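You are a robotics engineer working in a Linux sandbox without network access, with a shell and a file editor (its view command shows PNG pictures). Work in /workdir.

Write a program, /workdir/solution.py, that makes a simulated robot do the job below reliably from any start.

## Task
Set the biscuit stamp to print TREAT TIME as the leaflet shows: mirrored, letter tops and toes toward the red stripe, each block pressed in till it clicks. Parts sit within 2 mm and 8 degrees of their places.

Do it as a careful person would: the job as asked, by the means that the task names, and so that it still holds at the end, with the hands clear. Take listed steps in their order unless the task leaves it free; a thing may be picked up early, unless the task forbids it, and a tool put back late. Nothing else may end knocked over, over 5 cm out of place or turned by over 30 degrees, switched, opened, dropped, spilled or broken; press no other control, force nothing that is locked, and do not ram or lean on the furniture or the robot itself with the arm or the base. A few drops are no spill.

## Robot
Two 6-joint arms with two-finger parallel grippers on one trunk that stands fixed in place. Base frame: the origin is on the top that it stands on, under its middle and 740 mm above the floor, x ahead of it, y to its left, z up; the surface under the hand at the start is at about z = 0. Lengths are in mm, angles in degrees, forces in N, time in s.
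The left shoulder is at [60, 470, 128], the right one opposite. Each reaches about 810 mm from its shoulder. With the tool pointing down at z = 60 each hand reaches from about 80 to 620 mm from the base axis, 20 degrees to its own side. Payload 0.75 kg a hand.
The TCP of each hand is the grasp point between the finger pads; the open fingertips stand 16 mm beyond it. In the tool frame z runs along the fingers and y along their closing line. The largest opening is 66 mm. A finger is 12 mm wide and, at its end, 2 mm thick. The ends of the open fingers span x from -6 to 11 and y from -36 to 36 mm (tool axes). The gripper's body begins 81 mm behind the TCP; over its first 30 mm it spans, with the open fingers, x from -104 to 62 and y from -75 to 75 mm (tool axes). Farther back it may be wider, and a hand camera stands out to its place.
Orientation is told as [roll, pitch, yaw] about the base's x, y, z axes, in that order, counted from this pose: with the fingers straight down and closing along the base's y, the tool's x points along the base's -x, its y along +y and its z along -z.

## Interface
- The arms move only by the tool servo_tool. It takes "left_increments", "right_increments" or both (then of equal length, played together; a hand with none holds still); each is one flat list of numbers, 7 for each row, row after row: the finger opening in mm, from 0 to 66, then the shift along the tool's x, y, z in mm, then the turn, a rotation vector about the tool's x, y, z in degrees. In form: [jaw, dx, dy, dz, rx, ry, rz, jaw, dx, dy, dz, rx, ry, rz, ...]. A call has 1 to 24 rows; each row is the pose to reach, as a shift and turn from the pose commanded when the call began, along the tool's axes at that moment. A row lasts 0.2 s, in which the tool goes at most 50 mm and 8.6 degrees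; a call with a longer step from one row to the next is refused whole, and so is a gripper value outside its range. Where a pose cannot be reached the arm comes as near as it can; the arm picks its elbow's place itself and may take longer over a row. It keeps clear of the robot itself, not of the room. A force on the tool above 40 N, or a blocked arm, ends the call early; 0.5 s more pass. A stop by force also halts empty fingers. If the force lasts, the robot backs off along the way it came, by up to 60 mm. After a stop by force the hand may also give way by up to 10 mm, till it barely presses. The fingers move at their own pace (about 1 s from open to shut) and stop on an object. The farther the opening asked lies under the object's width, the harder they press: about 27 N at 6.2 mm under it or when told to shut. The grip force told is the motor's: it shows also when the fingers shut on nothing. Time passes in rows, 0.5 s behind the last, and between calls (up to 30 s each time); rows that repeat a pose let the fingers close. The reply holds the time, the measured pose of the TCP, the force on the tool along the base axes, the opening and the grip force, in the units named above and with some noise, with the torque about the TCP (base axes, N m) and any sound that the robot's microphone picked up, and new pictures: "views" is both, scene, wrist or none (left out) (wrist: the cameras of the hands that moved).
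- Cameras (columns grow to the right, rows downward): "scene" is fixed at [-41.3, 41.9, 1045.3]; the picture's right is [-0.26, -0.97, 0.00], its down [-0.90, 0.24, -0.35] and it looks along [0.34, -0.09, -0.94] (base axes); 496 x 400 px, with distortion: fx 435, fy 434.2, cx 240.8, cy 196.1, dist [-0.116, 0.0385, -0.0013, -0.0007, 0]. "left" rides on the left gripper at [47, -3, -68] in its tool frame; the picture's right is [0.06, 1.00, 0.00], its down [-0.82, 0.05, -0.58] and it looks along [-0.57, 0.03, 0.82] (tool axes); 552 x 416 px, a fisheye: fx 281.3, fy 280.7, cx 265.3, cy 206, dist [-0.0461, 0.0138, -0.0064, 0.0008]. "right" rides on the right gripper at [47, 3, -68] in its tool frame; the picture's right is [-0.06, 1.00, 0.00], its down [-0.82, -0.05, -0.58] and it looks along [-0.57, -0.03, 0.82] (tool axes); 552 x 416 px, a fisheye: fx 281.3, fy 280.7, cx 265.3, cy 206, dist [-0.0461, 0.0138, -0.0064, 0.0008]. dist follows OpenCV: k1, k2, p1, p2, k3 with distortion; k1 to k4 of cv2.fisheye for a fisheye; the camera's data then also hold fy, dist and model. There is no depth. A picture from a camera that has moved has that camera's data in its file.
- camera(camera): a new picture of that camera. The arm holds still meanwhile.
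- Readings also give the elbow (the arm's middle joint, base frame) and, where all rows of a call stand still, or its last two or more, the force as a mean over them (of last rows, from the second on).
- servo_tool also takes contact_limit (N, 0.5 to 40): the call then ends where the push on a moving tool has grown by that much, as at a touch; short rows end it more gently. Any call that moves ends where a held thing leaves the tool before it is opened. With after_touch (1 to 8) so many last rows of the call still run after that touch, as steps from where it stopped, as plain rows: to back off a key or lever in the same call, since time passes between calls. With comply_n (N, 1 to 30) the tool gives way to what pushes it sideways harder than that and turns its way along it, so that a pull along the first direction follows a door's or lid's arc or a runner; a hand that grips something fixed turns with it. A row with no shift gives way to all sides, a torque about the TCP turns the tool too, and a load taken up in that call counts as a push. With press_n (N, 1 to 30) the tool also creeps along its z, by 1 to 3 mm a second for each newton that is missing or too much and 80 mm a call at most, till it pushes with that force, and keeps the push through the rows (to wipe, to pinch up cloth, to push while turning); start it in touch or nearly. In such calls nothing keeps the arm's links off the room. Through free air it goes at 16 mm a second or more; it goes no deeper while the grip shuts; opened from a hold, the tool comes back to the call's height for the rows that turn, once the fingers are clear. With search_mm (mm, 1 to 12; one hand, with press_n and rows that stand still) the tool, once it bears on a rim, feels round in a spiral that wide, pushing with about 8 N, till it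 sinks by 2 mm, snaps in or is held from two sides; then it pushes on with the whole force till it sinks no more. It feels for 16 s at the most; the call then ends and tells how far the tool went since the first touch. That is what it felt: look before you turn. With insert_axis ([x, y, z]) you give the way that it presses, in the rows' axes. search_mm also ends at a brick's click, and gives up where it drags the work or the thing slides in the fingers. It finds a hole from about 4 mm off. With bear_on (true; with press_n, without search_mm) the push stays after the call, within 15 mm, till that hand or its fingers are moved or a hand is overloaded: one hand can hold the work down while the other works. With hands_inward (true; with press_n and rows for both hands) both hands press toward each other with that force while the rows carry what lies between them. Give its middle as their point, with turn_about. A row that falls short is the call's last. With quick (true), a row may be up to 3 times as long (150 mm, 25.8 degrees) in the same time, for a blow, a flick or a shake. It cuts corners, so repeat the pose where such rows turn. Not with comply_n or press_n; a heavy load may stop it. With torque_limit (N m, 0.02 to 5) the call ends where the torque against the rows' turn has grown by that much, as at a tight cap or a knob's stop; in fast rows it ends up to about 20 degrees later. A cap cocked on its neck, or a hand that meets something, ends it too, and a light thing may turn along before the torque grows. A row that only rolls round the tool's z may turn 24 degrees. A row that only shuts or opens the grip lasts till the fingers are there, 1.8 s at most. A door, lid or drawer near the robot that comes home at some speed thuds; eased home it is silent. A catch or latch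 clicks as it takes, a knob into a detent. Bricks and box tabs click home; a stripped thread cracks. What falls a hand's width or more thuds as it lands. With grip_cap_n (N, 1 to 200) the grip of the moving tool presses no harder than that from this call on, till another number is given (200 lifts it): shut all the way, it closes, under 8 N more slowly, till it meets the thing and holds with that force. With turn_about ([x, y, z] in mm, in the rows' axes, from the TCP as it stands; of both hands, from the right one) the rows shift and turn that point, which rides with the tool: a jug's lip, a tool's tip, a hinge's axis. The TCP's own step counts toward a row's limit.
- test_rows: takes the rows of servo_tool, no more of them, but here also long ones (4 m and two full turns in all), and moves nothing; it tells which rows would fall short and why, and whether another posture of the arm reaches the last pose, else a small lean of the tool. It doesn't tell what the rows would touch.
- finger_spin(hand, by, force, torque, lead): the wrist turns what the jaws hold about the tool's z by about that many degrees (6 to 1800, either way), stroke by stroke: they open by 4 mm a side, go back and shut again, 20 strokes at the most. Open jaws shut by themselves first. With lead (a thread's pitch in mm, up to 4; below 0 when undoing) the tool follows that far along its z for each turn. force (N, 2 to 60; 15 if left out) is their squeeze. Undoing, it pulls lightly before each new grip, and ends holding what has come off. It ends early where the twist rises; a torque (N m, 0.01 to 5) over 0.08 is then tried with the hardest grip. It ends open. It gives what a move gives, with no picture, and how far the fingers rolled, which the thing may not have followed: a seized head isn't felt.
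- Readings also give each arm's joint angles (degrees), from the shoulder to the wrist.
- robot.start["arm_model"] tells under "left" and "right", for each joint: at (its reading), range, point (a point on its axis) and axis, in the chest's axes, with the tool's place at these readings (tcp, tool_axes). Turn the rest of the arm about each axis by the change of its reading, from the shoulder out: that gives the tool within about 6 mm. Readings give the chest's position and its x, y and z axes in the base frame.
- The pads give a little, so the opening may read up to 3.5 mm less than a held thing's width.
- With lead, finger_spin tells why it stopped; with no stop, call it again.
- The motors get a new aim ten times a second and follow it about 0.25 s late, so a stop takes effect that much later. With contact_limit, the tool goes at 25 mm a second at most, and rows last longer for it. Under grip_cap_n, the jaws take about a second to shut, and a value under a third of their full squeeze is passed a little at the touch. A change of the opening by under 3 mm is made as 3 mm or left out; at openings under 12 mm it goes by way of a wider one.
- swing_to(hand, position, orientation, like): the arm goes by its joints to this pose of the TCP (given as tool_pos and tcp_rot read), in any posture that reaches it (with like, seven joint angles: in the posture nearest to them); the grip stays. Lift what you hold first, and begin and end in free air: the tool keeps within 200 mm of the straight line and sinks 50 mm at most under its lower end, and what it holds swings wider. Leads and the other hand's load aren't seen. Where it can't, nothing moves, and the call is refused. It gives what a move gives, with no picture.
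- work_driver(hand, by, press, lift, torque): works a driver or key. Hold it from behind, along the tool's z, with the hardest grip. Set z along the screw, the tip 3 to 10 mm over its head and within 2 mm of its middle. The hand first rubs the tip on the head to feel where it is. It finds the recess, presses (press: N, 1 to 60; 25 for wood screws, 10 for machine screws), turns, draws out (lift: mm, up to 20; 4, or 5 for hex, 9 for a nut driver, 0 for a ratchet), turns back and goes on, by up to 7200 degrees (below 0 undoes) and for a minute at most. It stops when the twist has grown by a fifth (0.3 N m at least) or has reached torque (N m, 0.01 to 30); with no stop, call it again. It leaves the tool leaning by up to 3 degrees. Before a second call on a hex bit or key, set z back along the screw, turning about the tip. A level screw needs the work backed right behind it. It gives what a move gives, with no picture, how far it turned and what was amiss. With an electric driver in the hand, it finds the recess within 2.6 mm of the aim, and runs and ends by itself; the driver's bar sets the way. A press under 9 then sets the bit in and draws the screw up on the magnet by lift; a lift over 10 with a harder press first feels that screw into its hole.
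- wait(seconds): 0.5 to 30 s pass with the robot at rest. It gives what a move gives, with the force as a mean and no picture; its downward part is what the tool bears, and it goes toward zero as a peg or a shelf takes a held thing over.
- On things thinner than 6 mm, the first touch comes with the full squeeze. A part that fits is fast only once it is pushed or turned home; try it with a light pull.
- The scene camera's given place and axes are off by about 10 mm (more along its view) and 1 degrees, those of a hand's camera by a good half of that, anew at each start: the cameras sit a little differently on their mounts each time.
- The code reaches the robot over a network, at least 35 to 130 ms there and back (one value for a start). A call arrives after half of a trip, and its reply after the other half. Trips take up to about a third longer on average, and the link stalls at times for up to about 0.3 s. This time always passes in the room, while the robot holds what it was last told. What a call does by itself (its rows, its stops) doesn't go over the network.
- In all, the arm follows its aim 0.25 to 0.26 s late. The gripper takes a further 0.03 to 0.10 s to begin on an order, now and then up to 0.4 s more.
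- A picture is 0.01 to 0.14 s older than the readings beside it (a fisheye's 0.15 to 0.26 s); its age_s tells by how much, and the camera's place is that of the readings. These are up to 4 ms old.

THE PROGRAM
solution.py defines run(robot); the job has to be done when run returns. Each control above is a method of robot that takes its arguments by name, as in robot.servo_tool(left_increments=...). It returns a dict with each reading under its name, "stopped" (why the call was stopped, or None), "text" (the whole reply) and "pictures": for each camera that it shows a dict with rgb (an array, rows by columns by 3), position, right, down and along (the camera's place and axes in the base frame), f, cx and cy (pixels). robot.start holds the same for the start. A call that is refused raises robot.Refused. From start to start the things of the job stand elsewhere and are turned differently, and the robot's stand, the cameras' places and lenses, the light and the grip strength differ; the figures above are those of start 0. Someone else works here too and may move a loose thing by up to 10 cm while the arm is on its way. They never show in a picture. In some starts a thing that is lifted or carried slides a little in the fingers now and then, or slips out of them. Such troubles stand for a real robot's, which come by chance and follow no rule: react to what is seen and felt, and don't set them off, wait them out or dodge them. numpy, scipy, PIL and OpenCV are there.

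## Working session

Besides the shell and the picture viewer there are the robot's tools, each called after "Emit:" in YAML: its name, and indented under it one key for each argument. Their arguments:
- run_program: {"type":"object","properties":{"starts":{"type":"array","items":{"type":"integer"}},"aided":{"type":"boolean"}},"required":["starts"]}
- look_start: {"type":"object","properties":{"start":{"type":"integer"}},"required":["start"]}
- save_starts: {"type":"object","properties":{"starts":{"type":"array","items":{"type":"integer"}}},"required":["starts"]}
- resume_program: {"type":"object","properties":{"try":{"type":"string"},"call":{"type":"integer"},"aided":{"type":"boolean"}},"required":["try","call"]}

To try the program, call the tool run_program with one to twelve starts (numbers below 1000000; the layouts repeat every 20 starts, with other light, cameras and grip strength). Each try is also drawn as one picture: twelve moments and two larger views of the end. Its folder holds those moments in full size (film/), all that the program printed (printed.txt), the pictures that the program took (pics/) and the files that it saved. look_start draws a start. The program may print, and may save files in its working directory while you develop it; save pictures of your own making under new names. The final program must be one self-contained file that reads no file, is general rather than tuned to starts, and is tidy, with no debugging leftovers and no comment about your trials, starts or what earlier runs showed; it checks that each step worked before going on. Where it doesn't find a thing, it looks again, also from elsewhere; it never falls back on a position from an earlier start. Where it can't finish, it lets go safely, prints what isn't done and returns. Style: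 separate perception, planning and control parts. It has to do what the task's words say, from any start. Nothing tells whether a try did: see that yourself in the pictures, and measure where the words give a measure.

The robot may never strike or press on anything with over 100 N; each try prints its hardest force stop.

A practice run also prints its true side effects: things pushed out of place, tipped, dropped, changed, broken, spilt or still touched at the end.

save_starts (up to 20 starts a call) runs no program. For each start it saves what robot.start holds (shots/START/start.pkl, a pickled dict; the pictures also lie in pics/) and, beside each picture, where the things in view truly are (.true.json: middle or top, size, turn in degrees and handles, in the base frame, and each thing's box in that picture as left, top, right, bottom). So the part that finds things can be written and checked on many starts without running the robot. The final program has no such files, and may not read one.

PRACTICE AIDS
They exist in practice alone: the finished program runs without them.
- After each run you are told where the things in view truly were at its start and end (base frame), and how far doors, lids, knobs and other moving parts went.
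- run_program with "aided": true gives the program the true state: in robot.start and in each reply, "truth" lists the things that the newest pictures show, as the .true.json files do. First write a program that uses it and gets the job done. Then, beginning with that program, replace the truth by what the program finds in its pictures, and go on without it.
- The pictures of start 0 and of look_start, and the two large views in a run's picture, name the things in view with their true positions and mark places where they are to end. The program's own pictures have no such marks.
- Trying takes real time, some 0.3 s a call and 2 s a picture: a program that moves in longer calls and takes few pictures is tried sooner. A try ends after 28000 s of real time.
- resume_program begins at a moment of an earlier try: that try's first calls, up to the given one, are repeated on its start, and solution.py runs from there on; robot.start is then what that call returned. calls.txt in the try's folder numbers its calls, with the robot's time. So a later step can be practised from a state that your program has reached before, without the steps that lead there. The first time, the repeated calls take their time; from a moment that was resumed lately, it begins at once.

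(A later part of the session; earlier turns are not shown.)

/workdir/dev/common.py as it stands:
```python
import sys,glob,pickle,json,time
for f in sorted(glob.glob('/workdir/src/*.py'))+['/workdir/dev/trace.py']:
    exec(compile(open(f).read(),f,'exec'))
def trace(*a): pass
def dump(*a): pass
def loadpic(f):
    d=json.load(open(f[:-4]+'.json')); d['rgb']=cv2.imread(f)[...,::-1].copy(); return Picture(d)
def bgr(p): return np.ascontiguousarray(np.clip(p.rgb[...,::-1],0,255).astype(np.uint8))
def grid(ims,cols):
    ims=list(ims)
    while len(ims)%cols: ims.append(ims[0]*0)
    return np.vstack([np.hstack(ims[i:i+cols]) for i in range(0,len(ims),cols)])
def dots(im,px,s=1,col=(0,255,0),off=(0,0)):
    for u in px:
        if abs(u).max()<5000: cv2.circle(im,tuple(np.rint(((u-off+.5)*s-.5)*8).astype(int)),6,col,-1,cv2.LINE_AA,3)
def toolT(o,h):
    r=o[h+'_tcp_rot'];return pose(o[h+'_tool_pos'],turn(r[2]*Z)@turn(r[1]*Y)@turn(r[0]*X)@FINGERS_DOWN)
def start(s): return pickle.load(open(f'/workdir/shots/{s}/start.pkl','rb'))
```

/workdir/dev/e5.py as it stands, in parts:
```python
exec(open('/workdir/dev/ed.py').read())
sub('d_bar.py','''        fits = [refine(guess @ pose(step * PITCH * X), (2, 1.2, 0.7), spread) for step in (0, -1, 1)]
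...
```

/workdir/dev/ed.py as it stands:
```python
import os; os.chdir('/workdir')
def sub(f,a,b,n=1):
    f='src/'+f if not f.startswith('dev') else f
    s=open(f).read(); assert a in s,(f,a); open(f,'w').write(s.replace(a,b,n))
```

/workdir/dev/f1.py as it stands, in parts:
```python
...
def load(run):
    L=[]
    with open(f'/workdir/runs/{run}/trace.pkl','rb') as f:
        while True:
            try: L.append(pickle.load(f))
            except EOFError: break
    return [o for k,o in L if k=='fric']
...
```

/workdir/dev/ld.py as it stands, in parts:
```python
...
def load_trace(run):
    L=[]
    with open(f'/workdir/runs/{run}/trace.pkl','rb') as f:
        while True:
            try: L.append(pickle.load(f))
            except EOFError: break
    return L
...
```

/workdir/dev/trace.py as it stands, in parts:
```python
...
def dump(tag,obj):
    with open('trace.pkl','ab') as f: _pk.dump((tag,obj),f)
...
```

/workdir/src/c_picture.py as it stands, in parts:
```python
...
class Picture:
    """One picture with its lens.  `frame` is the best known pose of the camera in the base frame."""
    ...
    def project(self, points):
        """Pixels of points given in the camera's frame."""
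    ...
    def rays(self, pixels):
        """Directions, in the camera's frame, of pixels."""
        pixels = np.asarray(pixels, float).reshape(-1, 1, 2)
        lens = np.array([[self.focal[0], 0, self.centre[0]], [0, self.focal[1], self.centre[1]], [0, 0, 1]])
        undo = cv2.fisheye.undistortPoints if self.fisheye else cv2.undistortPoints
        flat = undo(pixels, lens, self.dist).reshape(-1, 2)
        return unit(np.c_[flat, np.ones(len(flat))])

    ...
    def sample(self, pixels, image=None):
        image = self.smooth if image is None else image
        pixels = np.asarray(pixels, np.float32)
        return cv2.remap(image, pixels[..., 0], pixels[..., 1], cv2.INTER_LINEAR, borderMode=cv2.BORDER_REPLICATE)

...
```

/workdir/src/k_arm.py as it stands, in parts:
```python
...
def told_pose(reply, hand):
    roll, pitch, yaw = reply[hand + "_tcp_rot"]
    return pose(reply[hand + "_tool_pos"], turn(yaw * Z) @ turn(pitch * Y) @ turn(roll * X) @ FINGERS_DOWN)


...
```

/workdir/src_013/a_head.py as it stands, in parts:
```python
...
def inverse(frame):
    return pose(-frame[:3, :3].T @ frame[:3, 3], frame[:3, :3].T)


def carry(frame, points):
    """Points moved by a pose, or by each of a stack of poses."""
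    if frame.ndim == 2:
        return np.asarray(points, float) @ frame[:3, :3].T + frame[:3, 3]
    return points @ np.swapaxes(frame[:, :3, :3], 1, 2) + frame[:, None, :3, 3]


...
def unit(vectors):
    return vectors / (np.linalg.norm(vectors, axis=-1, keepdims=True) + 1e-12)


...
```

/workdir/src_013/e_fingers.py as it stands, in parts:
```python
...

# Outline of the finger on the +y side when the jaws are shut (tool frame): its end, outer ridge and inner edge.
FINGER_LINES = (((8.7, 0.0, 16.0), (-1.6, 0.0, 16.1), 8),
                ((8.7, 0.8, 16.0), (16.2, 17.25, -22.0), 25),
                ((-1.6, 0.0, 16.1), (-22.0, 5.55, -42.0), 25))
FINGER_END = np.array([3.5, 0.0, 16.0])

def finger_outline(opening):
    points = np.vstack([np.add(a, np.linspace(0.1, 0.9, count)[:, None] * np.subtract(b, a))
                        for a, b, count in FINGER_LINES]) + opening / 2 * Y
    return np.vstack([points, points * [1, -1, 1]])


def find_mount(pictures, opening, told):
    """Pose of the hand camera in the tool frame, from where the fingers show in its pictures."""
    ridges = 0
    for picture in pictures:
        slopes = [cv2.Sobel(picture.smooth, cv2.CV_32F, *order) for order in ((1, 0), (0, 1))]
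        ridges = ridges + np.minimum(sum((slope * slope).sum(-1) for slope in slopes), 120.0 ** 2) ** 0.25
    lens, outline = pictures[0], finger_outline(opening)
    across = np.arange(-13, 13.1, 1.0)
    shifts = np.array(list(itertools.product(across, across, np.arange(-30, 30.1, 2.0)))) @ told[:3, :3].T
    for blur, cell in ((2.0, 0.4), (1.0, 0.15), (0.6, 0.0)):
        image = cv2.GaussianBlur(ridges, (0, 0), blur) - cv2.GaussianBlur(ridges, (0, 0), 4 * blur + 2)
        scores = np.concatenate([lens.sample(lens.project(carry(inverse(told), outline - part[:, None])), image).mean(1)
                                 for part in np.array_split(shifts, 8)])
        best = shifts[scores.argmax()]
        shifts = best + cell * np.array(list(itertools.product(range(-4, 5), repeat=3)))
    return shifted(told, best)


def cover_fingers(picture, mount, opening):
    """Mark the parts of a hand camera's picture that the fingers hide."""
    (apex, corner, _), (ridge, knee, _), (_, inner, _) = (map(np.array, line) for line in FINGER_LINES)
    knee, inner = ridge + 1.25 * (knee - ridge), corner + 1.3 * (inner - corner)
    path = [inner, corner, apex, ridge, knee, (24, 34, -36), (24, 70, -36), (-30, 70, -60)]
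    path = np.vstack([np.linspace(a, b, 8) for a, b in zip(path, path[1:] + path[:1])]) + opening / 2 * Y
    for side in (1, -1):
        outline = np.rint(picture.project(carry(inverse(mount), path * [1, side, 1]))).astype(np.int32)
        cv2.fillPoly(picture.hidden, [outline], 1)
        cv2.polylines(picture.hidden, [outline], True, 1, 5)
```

View /workdir/v/a.png

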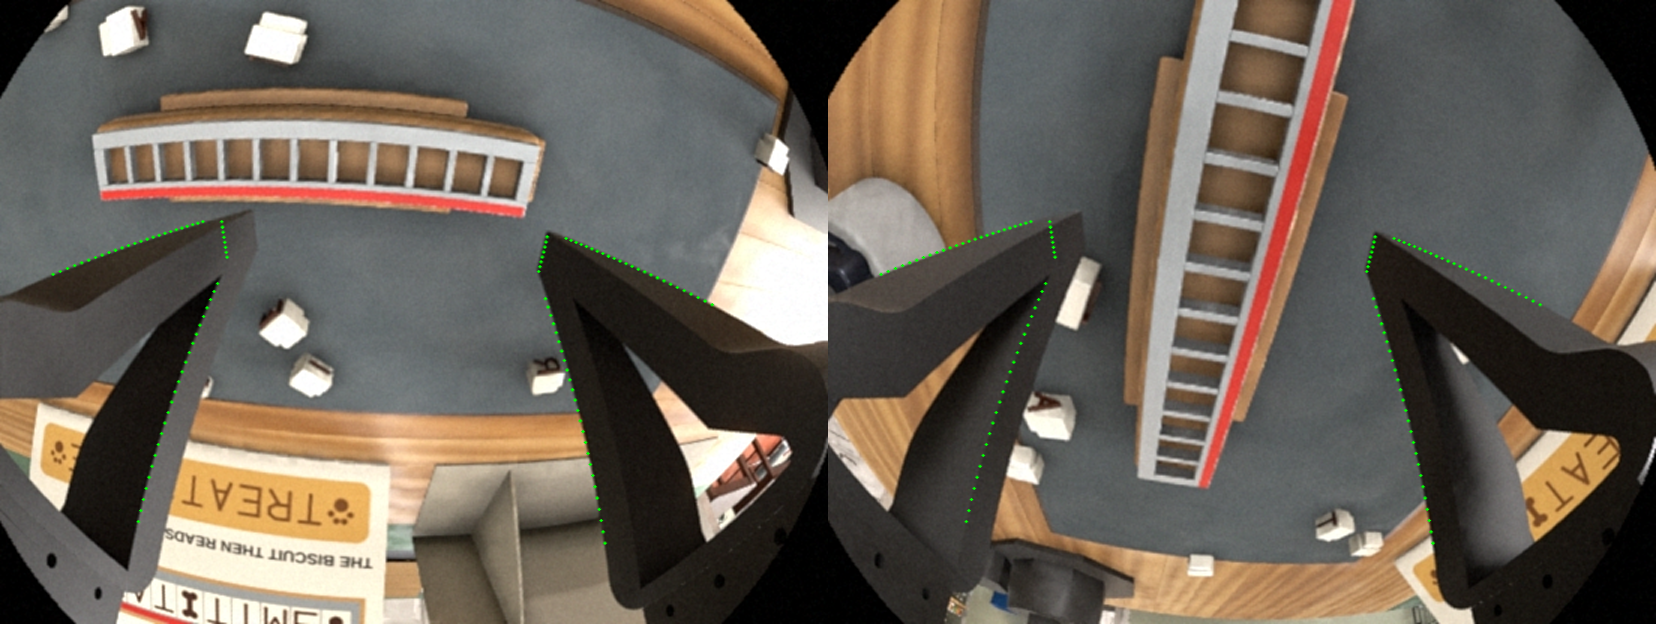

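```bash
cd /workdir && cat > dev/t30.py <<'E'
exec(open('/workdir/dev/ld.py').read())
# collect calibration pictures of all runs
out=[]
for run in sorted(glob.glob('runs/01[3-9]_start*')+glob.glob('runs/02*_start*')):
    run=os.path.basename(run)
    try: L=load_trace(run)
    except Exception as e: continue
    st=[d for t,d in L if t=='start'][0]; s=int(run.split('start')[1].split('_')[0])
    if any(o['s']==s for o in out): continue
    t_end=min([d['t'] for t,d in L if t=='state'] or [0])
    if not 50<t_end<120: continue
    for h in('left','right'):
        fs=sorted(glob.glob(f'/workdir/runs/{run}/pics/*_{h}.png'),key=lambda f:int(os.path.basename(f).split('_')[0]))[1:]
        cs=[d for t,d in L if t=='call' and h in d['pics']]
        n=sum(c['reply']['t']<=t_end for c in cs)
        told=inverse(told_pose(st,h))@Picture(dict(st['pictures'][h],rgb=np.zeros((416,552,3)))).told
        out.append(dict(s=s,run=run,hand=h,files=fs[:n],joints=[c['joints'] for c in cs[:n]],told=told,mount=cs[n]['mount'],cal=cs[n]['cal'],st=st))
        print(run,h,n)
pickle.dump(out,open('v/cal.pkl','wb'))
E
python dev/t30.py; python - <<'E'
exec(open('/workdir/dev/ld.py').read())
D=pickle.load(open('v/cal.pkl','rb'))
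d=[o for o in D if o['s']==10][1]
P=[loadpic(f) for f in d['files']]
r=0
for p in P:
    sl=[cv2.Sobel(p.smooth,cv2.CV_32F,*o) for o in((1,0),(0,1))]
    r=r+np.minimum(sum((s*s).sum(-1) for s in sl),120.**2)**.25
im=cv2.cvtColor(np.clip(r/len(P)*24,0,255).astype(np.uint8),cv2.COLOR_GRAY2BGR)
im=cv2.resize(im[100:],None,fx=3,fy=3,interpolation=cv2.INTER_CUBIC)
dots(im,P[0].project(carry(inverse(d['mount']),finger_outline(66))),3,off=np.array([0,100]))
cv2.imwrite('v/a.png',im)
E
```

```text
013_start0 left 9
013_start0 right 9
013_start1 left 9
013_start1 right 9
013_start2 left 9
013_start2 right 9
013_start4 left 9
013_start4 right 9Traceback (most recent call last):
  File "/workdir/dev/t30.py", line 8, in <module>
    st=[d for t,d in L if t=='start'][0]; s=int(run.split('start')[1].split('_')[0])
       ~~~~~~~~~~~~~~~~~~~~~~~~~~~~~~^^^
IndexError: list index out of range
Traceback (most recent call last):
  File "<stdin>", line 2, in <module>
FileNotFoundError: [Errno 2] No such file or directory: 'v/cal.pkl'
```

View /workdir/v/a.png

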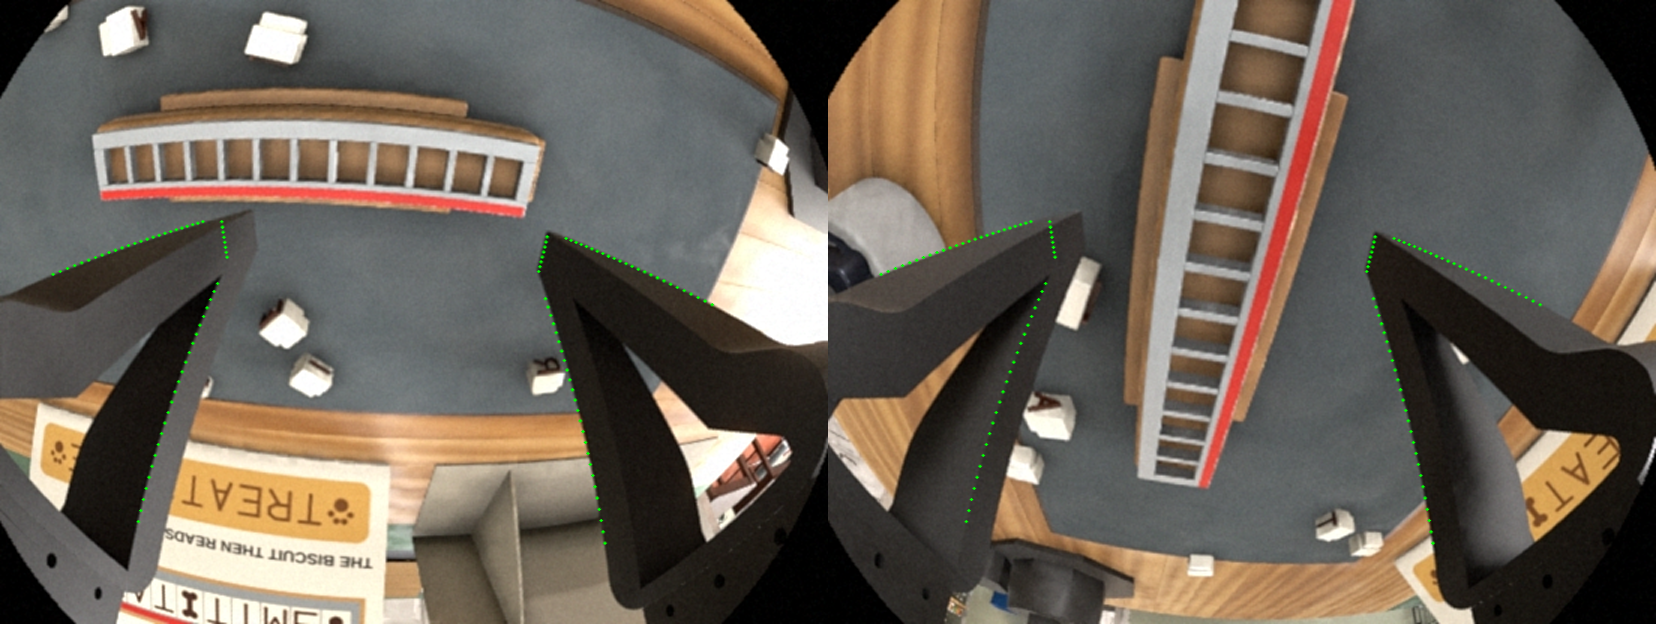

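```bash
cd /workdir && sed -i "s|    st=\[d for t,d in L if t=='start'\]\[0\]; s=|    if not any(t=='start' for t,d in L): continue\n    st=[d for t,d in L if t=='start'][0]; s=|" dev/t30.py && python dev/t30.py | wc -l; python - <<'E'
exec(open('/workdir/dev/ld.py').read())
D=pickle.load(open('v/cal.pkl','rb'))
d=[o for o in D if o['s']==10][1]
P=[loadpic(f) for f in d['files']]
r=0
for p in P:
    sl=[cv2.Sobel(p.smooth,cv2.CV_32F,*o) for o in((1,0),(0,1))]
    r=r+np.minimum(sum((s*s).sum(-1) for s in sl),120.**2)**.25
im=cv2.cvtColor(np.clip(r/len(P)*24,0,255).astype(np.uint8),cv2.COLOR_GRAY2BGR)
im=cv2.resize(im[100:],None,fx=3,fy=3,interpolation=cv2.INTER_CUBIC)
dots(im,P[0].project(carry(inverse(d['mount']),finger_outline(66))),3,off=np.array([0,100]))
cv2.imwrite('v/a.png',im)
E
```

```text
24
```

View /workdir/v/a.png

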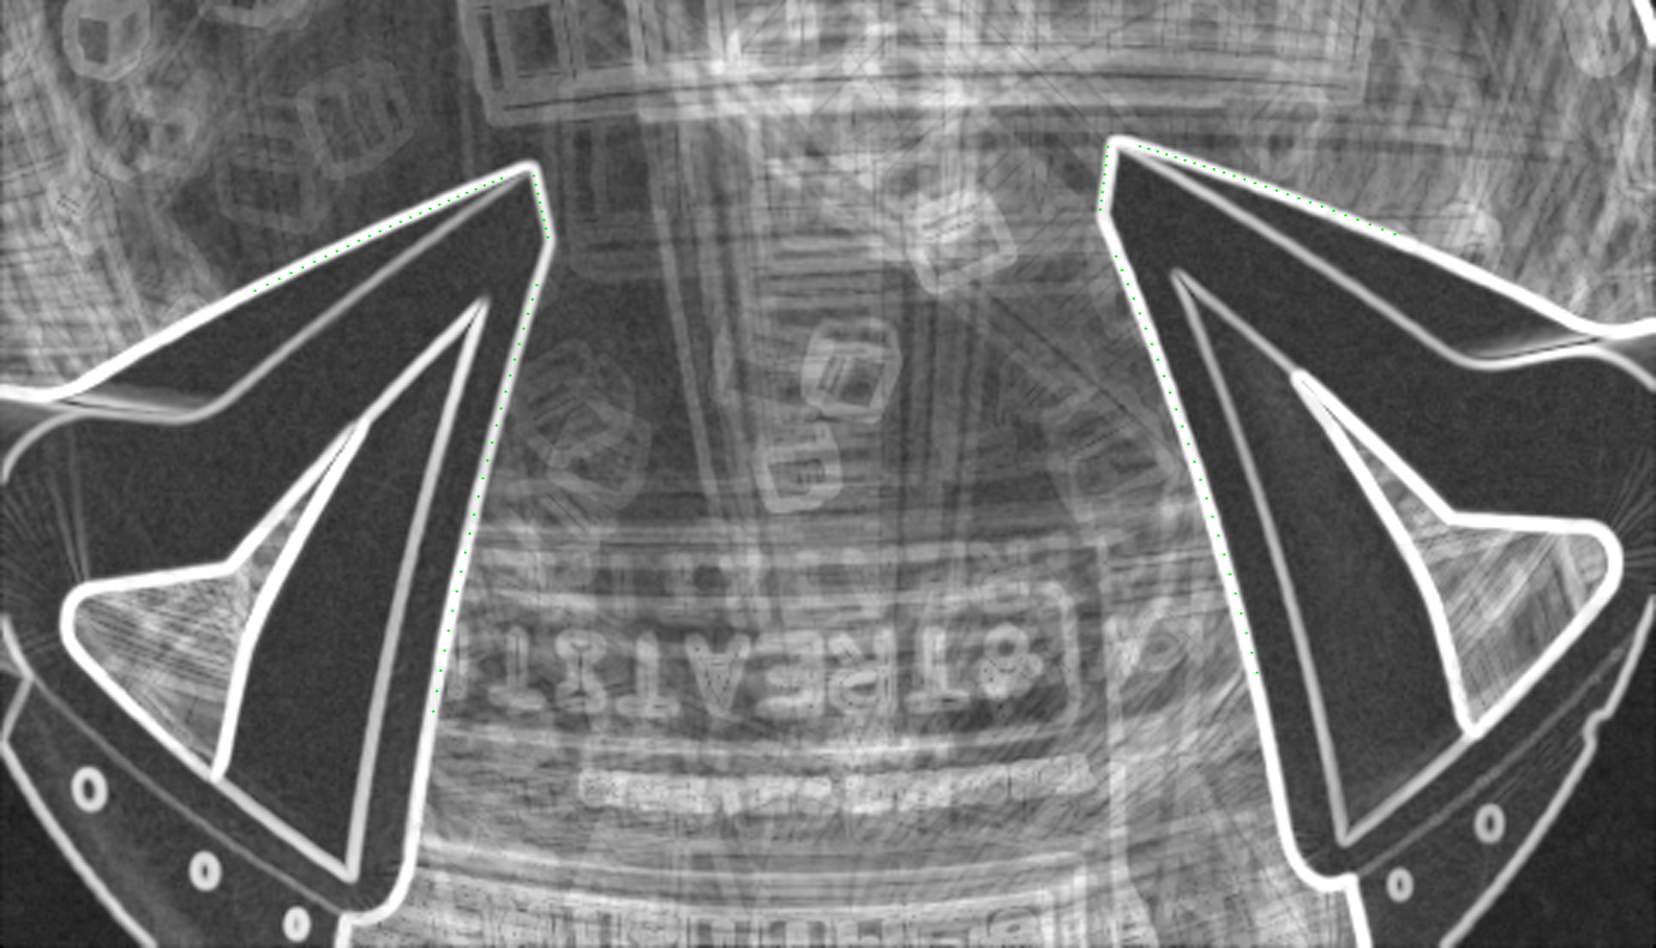

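```bash
cd /workdir && cat > dev/t31.py <<'E'
exec(open('/workdir/dev/ld.py').read())
from scipy.optimize import minimize
D=pickle.load(open('v/cal.pkl','rb'))
for d in D:
    P=[loadpic(f) for f in d['files']]; r=0
    for p in P:
        sl=[cv2.Sobel(p.smooth,cv2.CV_32F,*o) for o in((1,0),(0,1))]
        r=r+np.minimum(sum((s*s).sum(-1) for s in sl),120.**2)**.25
    d['r']=r/len(P); d['lens']=P[0]
d=[o for o in D if o['s']==10][1]
def tri(l,r):
    t=[(np.array(u)+.5)/3-.5+[0,100] for u in(l,r)]
    f=lambda x: np.concatenate([d['lens'].project(carry(inverse(d['mount']),(x+33*Y)*[1,s,1]))-u for s,u in zip((-1,1),t)])
    o=least_squares(f,[10,5,0.]); print(o.x.round(1),o.fun.round(1)); return o.x
apex=tri((485,300),(1178,272)); bottom=tri((352,878),(1345,840)); knee=tri((232,568),(1450,518)); b2=tri((215,775),(1473,735)); c0=tri((530,168),(1118,145)); c1=tri((205,412),(1462,358)); k2=tri((90,587),(1590,527))
good=[o for o in D if not(o['s']==6 and o['hand']=='left')]
for o in good: o['im']=cv2.GaussianBlur(o['r'],(0,0),1.0)-cv2.GaussianBlur(o['r'],(0,0),6)
def score(x):
    a,b=x[:3],x[3:]; pts=a+np.linspace(.1,.9,25)[:,None]*(b-a)+33*Y; pts=np.vstack([pts,pts*[1,-1,1]])
    return np.array([o['lens'].sample(o['lens'].project(carry(inverse(o['mount']),pts))[None],o['im']).mean() for o in good])
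for a,b in ((apex,bottom),(apex,knee),(c0,c1),(bottom,b2),(knee,k2))+tuple((np.array(a),np.array(b)) for a,b,_ in FINGER_LINES):
    x0=np.r_[a,b]; u=unit(b-a)
    o=minimize(lambda x:-score(x).mean()+.05*(((x-x0)[:3]@u)**2+((x-x0)[3:]@u)**2),x0,method='Powell')
    print(score(x0).mean().round(2),score(o.x).mean().round(2),score(o.x).min().round(2),o.x.round(2))
E
python dev/t31.py
```

```text
[ 28.7 -19.5 -43.2] [ 0.1  1.  -0.  -1. ]
[-239.1  148.3   -8.6] [-0.2  0.9 -0.3 -0.8]
[ 22.5  -8.  -52.7] [-0.2  1.5 -0.4 -1.5]
[-119968.9  111002.    36196.9] [-0.3  2.6 -0.5 -2.5]
[ 30.8 -19.8 -35.8] [ 0.1  1.   0.  -1.1]
[ 29.3  -9.6 -50.6] [-0.   1.3 -0.1 -1.3]
[ 21.9   1.7 -54.9] [-0.5  2.  -0.7 -2. ]
0.6 0.63 -0.75 [  28.67  -19.37  -43.73 -239.66  147.7   -10.65]
0.17 0.21 -0.83 [ 28.36 -19.46 -43.18  22.45  -7.96 -52.73]
0.13 0.13 -0.51 [ 30.86 -19.79 -35.78  29.32  -9.64 -50.59]
-0.0 -0.0 -1.72 [   -239.08     148.29      -8.62 -119968.87  111002.02   36196.86]
-0.09 0.3 -1.21 [ 23.25  -7.54 -52.62  22.02   2.23 -54.61]
3.55 3.57 1.71 [ 8.41 -0.05 16.   -1.88 -0.   16.09]
3.77 3.77 2.16 [  8.68   0.83  16.    16.2   17.34 -22.  ]
4.06 4.07 3.49 [ -1.57  -0.02  16.1  -22.04   5.54 -41.93]
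```

```bash
cd /workdir && python - <<'E'
s=open('dev/t31.py').read()
a=s.index('def tri'); b=s.index('apex=')
s=s[:a]+'''eye=d['mount'][:3,3]
def tri(l,r):
    u=(np.array(r)+.5)/3-.5+[0,100]
    return d['lens'].rays(u)[0]@d['mount'][:3,:3].T
'''+s[b:s.index('for a,b in ((apex')]+'''
for a,b in ((apex,bottom),(apex,knee),(c0,c1),(bottom,b2),(knee,k2)):
    mk=lambda s,t: np.r_[eye+s*a-33*Y,eye+t*b-33*Y]
    best=max(((score(mk(s,t)).mean(),s,t) for s in range(36,110,3) for t in range(30,110,3)))
    x0=mk(*best[1:]); u=unit(x0[3:]-x0[:3])
    o=minimize(lambda x:-score(x).mean()+.05*(((x-x0)[:3]@u)**2+((x-x0)[3:]@u)**2),x0,method='Powell')
    print(best,score(o.x).mean().round(2),score(o.x).min().round(2),o.x.round(2))
'''
open('dev/t31.py','w').write(s)
E
python dev/t31.py
```

```text
(np.float32(2.5305915), 84, 78) 2.94 2.32 [  2.6    1.18  -4.47 -18.84   7.99 -55.92]
(np.float32(3.0639038), 84, 60) 3.26 2.21 [  3.43   1.18  -4.83   9.43   6.89 -43.19]
(np.float32(1.9457864), 93, 57) 1.95 0.94 [ 10.21  -0.75  10.55  18.33   6.36 -38.32]
(np.float32(1.8420106), 78, 60) 2.46 -0.06 [-19.11   8.79 -55.12   2.07   6.75 -56.03]
(np.float32(0.84556407), 69, 57) 1.97 -1.24 [  4.76  10.07 -38.88  16.3    6.16 -49.91]
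```

```bash
cd /workdir && python - <<'E'
exec(open('/workdir/dev/ed.py').read())
sub('e_fingers.py',"""# Outline of the finger on the +y side when the jaws are shut (tool frame): its end, outer ridge and inner edge.
""","""# Edges of the finger on the +y side when the jaws are shut (tool frame): its end, its outer ridge,
# its inner edge and two sides of its cut-out, each with the number of points to look at.
""")
sub('e_fingers.py',"""                ((-1.6, 0.0, 16.1), (-22.0, 5.55, -42.0), 25))
""","""                ((-1.6, 0.0, 16.1), (-22.0, 5.55, -42.0), 25),
                ((2.6, 1.2, -4.5), (-18.85, 8.0, -55.9), 20),
                ((3.45, 1.2, -4.85), (9.45, 6.9, -43.2), 20))
""")
sub('e_fingers.py',"(map(np.array, line) for line in FINGER_LINES)","(map(np.array, line) for line in FINGER_LINES[:3])")
E
cat > dev/t32.py <<'E'
exec(open('/workdir/dev/ld.py').read())
import inspect
D=pickle.load(open('v/cal.pkl','rb'))
src=open('src/e_fingers.py').read()
src=src.replace("        best = shifts[scores.argmax()]\n","        best = shifts[scores.argmax()]\n        if blur==2: find_mount.m=(scores.max()/len(pictures),scores[np.linalg.norm(shifts-best,axis=1)>9].max()/len(pictures))\n")
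exec(src)
for d in D:
    P=[loadpic(f) for f in d['files']]
    m1=find_mount(P[:1],66,d['told']); a=find_mount.m
    m=find_mount(P[1:],66,d['told'])
    print(d['s'],d['hand'],(inverse(d['told'])@m)[:3,3].round(1),'change',(inverse(d['mount'])@m)[:3,3].round(2),np.round(find_mount.m,2),'single',(inverse(m)@m1)[:3,3].round(1),np.round(a,2))
E
python dev/t32.py
```

```text
0 left [ 1.8 -0.3 -3.1] change [ 0.01  0.05 -0.33] [2.57 1.35] single [0. 0. 0.] [2.67 1.41]
0 right [2.  3.5 5.8] change [0. 0. 0.] [2.51 1.36] single [ 0.  -0.1  0.3] [2.25 1.17]
1 left [ 4.7 -3.2 -3.3] change [0. 0. 0.] [2.8  1.57] single [0. 0. 0.] [3.07 1.62]
1 right [-1.1  2.3  5.6] change [-0.01  0.08 -0.37] [2.74 1.39] single [0. 0. 0.] [2.94 1.64]
2 left [-8.2 -2.5  8.6] change [ 0.02 -0.06 -0.35] [2.09 1.04] single [-0.   0.   0.2] [2.06 1.11]
2 right [ 6.5 -2.   4.3] change [ 0.04  0.04 -0.4 ] [2.57 1.42] single [ 0.  0. -0.] [2.71 1.49]
4 left [ 3.   1.6 -0.1] change [ 0.06 -0.    0.35] [2.68 1.61] single [-0. -0.  0.] [2.75 1.78]
4 right [ 1.   6.4 -1.6] change [-0.15  0.09 -0.12] [2.46 1.44] single [0. 0. 0.] [2.71 1.55]
10 left [ 5.2 -0.9 10.9] change [ 0.07 -0.03  0.14] [2.23 1.23] single [-0.   0.   0.2] [2.3  1.18]
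10 right [-2.8  1.8  0.2] change [ 0.1 -0.  -0. ] [2.85 1.49] single [ 0.  -0.1  0.1] [2.93 1.71]
11 left [  2.8  -5.2 -12.2] change [-0.   -0.09  0.12] [2.55 1.4 ] single [ 0.   0.1 -0.1] [2.76 1.54]
11 right [ 1.6  3.2 -5. ] change [-0.15  0.09 -0.12] [2.22 1.5 ] single [ 0.1  0.  -0.2] [2.48 1.63]
3 left [ 2.1 -0.8 -7.9] change [ 0.01  0.14 -0.45] [3.19 1.82] single [0. 0. 0.] [3.44 1.98]
3 right [  7.5  -6.2 -15. ] change [0. 0. 0.] [2.1  1.12] single [-0.  -0.   0.2] [2.31 1.26]
5 left [ 0.4  3.5 -9.6] change [-0.2  -0.05  0.15] [2.61 1.89] single [ 0.  -0.   0.1] [2.63 1.69]
5 right [-2.5  7.7 -8.2] change [-0.17  0.   -0.11] [2.32 1.67] single [-0.   0.1 -0.1] [2.53 1.74]
6 left [0.4 3.3 3. ] change [-2.76  2.96 -9.66] [1.91 1.57] single [ 0.2 -0.1  0.3] [1.88 1.66]
6 right [  1.8   3.9 -15.8] change [-0.   -0.06  0.08] [2.61 1.44] single [-0.  -0.1  0.1] [2.63 1.62]
7 left [ 1.8 -2.6  7.7] change [0. 0. 0.] [2.63 1.31] single [0. 0. 0.] [2.69 1.27]
7 right [-0.   1.3 15.3] change [-0.14  0.12  0.02] [2.6  1.43] single [ 0.  -0.2  0.2] [2.61 1.42]
8 left [-4.4  2.8  1.9] change [0.15 0.01 0.01] [2.44 1.44] single [0. 0. 0.] [2.68 1.56]
8 right [ 1.3  1.2 16. ] change [-0.    0.14 -0.2 ] [3.09 1.48] single [ 0.  -0.1  0.1] [2.91 1.53]
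9 left [-1.  -1.1  3.7] change [ 0.   -0.26  0.37] [2.31 1.17] single [-0.1  0.  -0. ] [2.43 1.3 ]
9 right [-0.4 -3.8  1.3] change [-0.15  0.01  0.01] [2.28 1.33] single [-0.1  0.1 -0.3] [2.31 1.43]
```

```bash
cd /workdir && cat > dev/t33.py <<'E'
exec(open('/workdir/dev/ld.py').read())
D=pickle.load(open('v/cal.pkl','rb'))
for d in D:
    P=[loadpic(f) for f in d['files']]
    d['P']=P; d['new']=find_mount(P[1:],66,d['told'])
for name,f in dict(sqrt=lambda g:np.minimum(g,120.)**.5,log=lambda g:np.log(g+3),sat10=lambda g:g/(g+10),sat20=lambda g:g/(g+20),sat5=lambda g:g/(g+5)).items():
  for blur in (1.5,2):
    ms=[]
    for d in D:
        r=0
        for p in d['P'][1:]:
            sl=[cv2.Sobel(p.smooth,cv2.CV_32F,*o) for o in((1,0),(0,1))]
            r=r+f(np.sqrt(sum((s*s).sum(-1) for s in sl)))
        told=d['told']; lens=p; outline=finger_outline(66)
        across=np.arange(-13,13.1,1.); shifts=np.array(list(itertools.product(across,across,np.arange(-30,30.1,2.))))@told[:3,:3].T
        image=cv2.GaussianBlur(r,(0,0),blur)-cv2.GaussianBlur(r,(0,0),4*blur+2)
        sc=np.concatenate([lens.sample(lens.project(carry(inverse(told),outline-part[:,None])),image).mean(1) for part in np.array_split(shifts,8)])
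        near=np.linalg.norm(shifts-(d['new']-told)[:3,3],axis=1)<8
        ms.append(sc[~near].max()/sc[near].max())
    print(name,blur,np.sort(ms)[::-1][:5].round(2),np.mean(ms).round(2),flush=True)
E
python dev/t33.py
```

```text
sqrt 1.5 [0.83 0.74 0.73 0.68 0.63] 0.58
sqrt 2 [0.82 0.72 0.72 0.68 0.63] 0.59
log 1.5 [0.85 0.74 0.73 0.68 0.64] 0.59
log 2 [0.84 0.73 0.72 0.68 0.63] 0.6
sat10 1.5 [0.82 0.75 0.7  0.68 0.64] 0.59
sat10 2 [0.82 0.72 0.71 0.68 0.64] 0.6
sat20 1.5 [0.83 0.74 0.71 0.68 0.64] 0.59
sat20 2 [0.82 0.72 0.72 0.68 0.64] 0.59
sat5 1.5 [0.82 0.75 0.69 0.68 0.64] 0.59
sat5 2 [0.81 0.72 0.71 0.68 0.64] 0.6
```

```bash
cd /workdir && grep -n "TROUBLE" -B12 -A3 runs/018_start3/out.txt | cut -c1-170 | head -60; echo; grep -n "TROUBLE" -B12 -A12 runs/018_start11/out.txt | cut -c1-170; echo;  grep -n "TROUBLE" -B12 -A12 runs/018_start9/out.txt | cut -c1-170; awk '$1>=1029' runs/018_start9/out.txt | cut -c1-150
```

```text
538-985   at [-0.07 -1.14  1.89] 0.33 F [ 0.1 -2.1 10.1] op 16.1 31.5
539-988 -- 11 set 1 sure 0 unsure  cpu 67
540-988 PLAN left on edge None [201.59  36.77  24.  ] width 17.0 lean -40 yaw -20 att 5
541-992   refit [201.79  36.63  25.61] moved [ 0.2  -0.14  1.61] 1.03 rating 0.93 0.79
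542-992   glyph ('T', False) [(0.96, 'T', 0), (0.71, 'I', 0)] e 0.83
543-992   identify [140.26 -15.35] upright [129.61 -26.36  14.53] -0.62 whole False
544-995   at [ 0.48  0.09 -0.06] 0.21 F [ 0.3 -0.9  2.9] op 33.1 0.1
545-996   at [-0.13 -0.25 -0.46] 0.2 F [ 0.5 -1.3  0. ] op 16.1 31.4
546-997 -- 11 set 0 sure 0 unsure held cpu 68
547-998   held [ 3.81  0.25 11.9 ] moved [ 0.64  0.25 -0.78] [-0.1   5.6  -0.13] rating 1.7 0.86
548-998   glyph ('T', False) [(0.8, 'T', 0), (0.67, 'I', 0)] e 0.96
549-998  SETDOWN upright [201.8   18.07  26.5 ] lean 40 yaw -140 onward True cost 68.78
550:998 TROUBLE there is no clear way for the left arm
551-1001 -- 11 set 0 sure 0 unsure held cpu 69
552-1002   mark [-0.27  1.62]
553-1002   held [ 3.73  0.29 12.27] moved [-0.08  0.04  0.37] [-0.14 -0.74  0.06] rating 1.46 0.86
554-1002   glyph ('T', False) [(0.82, 'T', 0), (0.71, 'I', 0)] e 0.96
555-1002  SETDOWN upright [201.8   18.07  26.5 ] lean 40 yaw -140 onward True cost 71.98
556:1002 TROUBLE there is no clear way for the left arm
557-1005 -- 11 set 0 sure 0 unsure held cpu 69
558-1006   mark [ 0.24 -0.89]
559-1006   glyph ('T', False) [(0.9, 'T', 0), (0.72, 'I', 0)] e 0.96
560-1006  SETDOWN upright [201.8   18.07  26.5 ] lean 40 yaw -140 onward True cost 73.86
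561:1006 TROUBLE there is no clear way for the left arm
562-1009 -- 11 set 0 sure 0 unsure held cpu 70
563-1010   mark [-0.01  0.18]
564-1010   glyph ('T', False) [(0.91, 'T', 0), (0.72, 'I', 0)] e 0.96
565-1010  SETDOWN upright [201.8   18.07  26.5 ] lean 40 yaw -140 onward True cost 75.76
566:1010 TROUBLE there is no clear way for the left arm
567-1013 -- 11 set 0 sure 0 unsure held cpu 70
568-1014   mark [0. 0.]
569-1014   glyph ('T', False) [(0.9, 'T', 0), (0.72, 'I', 0)] e 0.96

477-882   refit [113.74 216.79  12.69] moved [-0.14 -0.28  0.26] 0.93 rating 0.97 1.0
478-882   identify [150.09 153.19] on edge [149.64 166.82  24.03] -0.33 whole False
479-882   identify [112.59 178.19] on edge [ 98.41 176.53  12.11] -0.65 whole False
480-882 -- 11 set 1 sure 0 unsure  cpu 55
481-882 PLAN left on edge None [113.74 216.79  12.69] width 17.0 lean 0 yaw -78 att 1
482-885   refit [114.38 217.03  13.22] moved [0.64 0.24 0.52] 0.39 rating 0.97 1.0
483-885   identify [109.36 139.8 ] inverted [108.04 113.23  10.5 ] -0.74 whole False
484-885   identify [149.36 154.8 ] flat [148.54 169.04  20.41] -0.61 whole False
485-885 -- 11 set 1 sure 0 unsure  cpu 56
486-885 PLAN right on edge None [114.38 217.03  13.22] width 17.0 lean -40 yaw -258 att 2
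487-897   refit [114.26 217.66  12.6 ] moved [-0.12  0.63 -0.62] 2.88 rating 0.72 0.66
488-903   at [5.29 2.   5.65] 1.06 F [ 0.6 -7.  10.2] op 33.4 1.6
489:903 TROUBLE the fingers didn't get round the block
490-904 -- 11 set 0 sure 1 unsure  cpu 57
491-916   identify [201.23 120.33] flat [200.73 101.34  20.5 ] -0.44 whole False
492-916   identify [116.23 215.33] on edge [114.47 217.28  12.73] 0.95 whole True
493-916 -- 11 set 1 sure 0 unsure  cpu 58
494-916 PLAN left on edge None [114.47 217.28  12.73] width 25.0 lean 0 yaw -168 att 3
495-920   refit [113.9  216.94  12.98] moved [-0.57 -0.34  0.26] 0.77 rating 0.96 1.0
496-920   identify [115.46 110.56] inverted [98.46 86.4  10.5 ] -0.51 whole False
497-920 -- 11 set 1 sure 0 unsure  cpu 59
498-920 PLAN left on edge None [113.9  216.94  12.98] width 17.0 lean 20 yaw -79 att 4
499-925   refit [113.9  216.73  12.52] moved [ 0.   -0.21 -0.47] 0.62 rating 0.97 0.97
500-925   identify [108.92 123.98] inverted [ 98.71 115.69  10.5 ] -0.87 whole False
501-925   identify [151.42 146.48] on edge [149.73 160.31  23.98] -0.33 whole False

378-638 PLAN right flat None [ 317.95 -151.85   21.7 ] width 24.0 lean 0 yaw 49 att 0
379-642   refit [ 317.92 -151.53   22.21] moved [-0.03  0.33  0.51] 0.63 rating 0.97 1.0
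380-642   identify [ 286.65 -143.98] on edge [ 278.06 -149.08   24.  ] -1.0 whole False
381-642   identify [ 201.65 -113.98] flat [ 199.15 -122.33   20.59] 0.32 whole False
382-642   identify [339.15 -88.98] upright [330.49 -93.55  26.61] 0.78 whole False
383-645   at [-0.92 -0.5   0.46] 0.16 F [0.4 0.8 2.4] op 40.0 0.0
384-646   at [-1.5  -1.36  0.46] 0.38 F [-1.7 -1.7 -0.5] op 23.0 27.5
385-647 -- 7 set 4 sure 1 unsure held cpu 52
386-648   held [ 2.22 -0.56 14.22] moved [ 0.81 -0.56  0.75] [ 0.07  0.25 -0.21] rating 1.68 0.84
387-648  SETDOWN flat [ 318.31 -115.73   20.5 ] lean 0 yaw -260 onward True cost 1038.68
388-652   held [ 2.38 -0.55 13.97] moved [ 0.16  0.01 -0.25] [0.08 0.16 0.05] rating 1.5 0.76
389-652   identify [288.42 -52.18] upright [290.72 -58.48  26.52] -0.66 whole False
390:655 TROUBLE the block met something on its way down
391-658 -- 7 set 4 sure 1 unsure held cpu 53
392-659   held [ 3.57 -0.42  9.3 ] moved [ 1.35  0.14 -4.93] [  0.02 -16.66  -0.37] rating 1.16 0.56
393-659  SETDOWN flat [318.67 -95.73  20.5 ] lean 0 yaw -260 onward True cost 1028.33
394-661   held [ 3.26 -0.55  9.7 ] moved [ 1.03  0.01 -4.52] [  0.16 -19.59  -0.21] rating 1.03 0.61
395-661   identify [339.58 -93.78] inverted [337.35 -87.16  22.62] 0.92 whole False
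396-661 -- 7 set 4 sure 1 unsure held cpu 54
397-662   held [ 2.39 -0.59 10.27] moved [ 0.17 -0.04 -3.95] [  0.03 -29.85  -0.1 ] rating 1.4 0.89
398-662  SETDOWN flat [318.67 -95.73  20.5 ] lean 30 yaw -180 onward True cost 1036.38
399-667   held [ 2.48 -0.82 10.3 ] moved [ 0.08 -0.23  0.03] [ 0.06 -0.61  0.04] rating 1.41 0.82
400-667   identify [283.82 -88.17] on edge [279.13 -89.21  24.  ] -1.0 whole False
401-667   identify [341.32 -85.67] inverted [332.81 -89.52  25.85] 0.97 whole False
402-667 -- 7 set 4 sure 1 unsure held cpu 55
1029   bar [ 1.78 -0.16  1.1  -0.29 -0.24  0.12] 0.55 52 marks (5, 1) rating 57
1029 SEAT 11 paw ('paw', False) [(0.97, 'paw', 0), (0.42, 'A', 1)] clicked True
1029 -- 11 set 1 sure 0 unsure  cpu 83
1059 -- 11 set 1 sure 3 unsure  cpu 84
1093 -- 11 set 1 sure 2 unsure  cpu 84
1128 -- 11 set 1 sure 4 unsure  cpu 85
1160 -- 11 set 1 sure 4 unsure  cpu 85
1194 -- 11 set 1 sure 5 unsure  cpu 86
```

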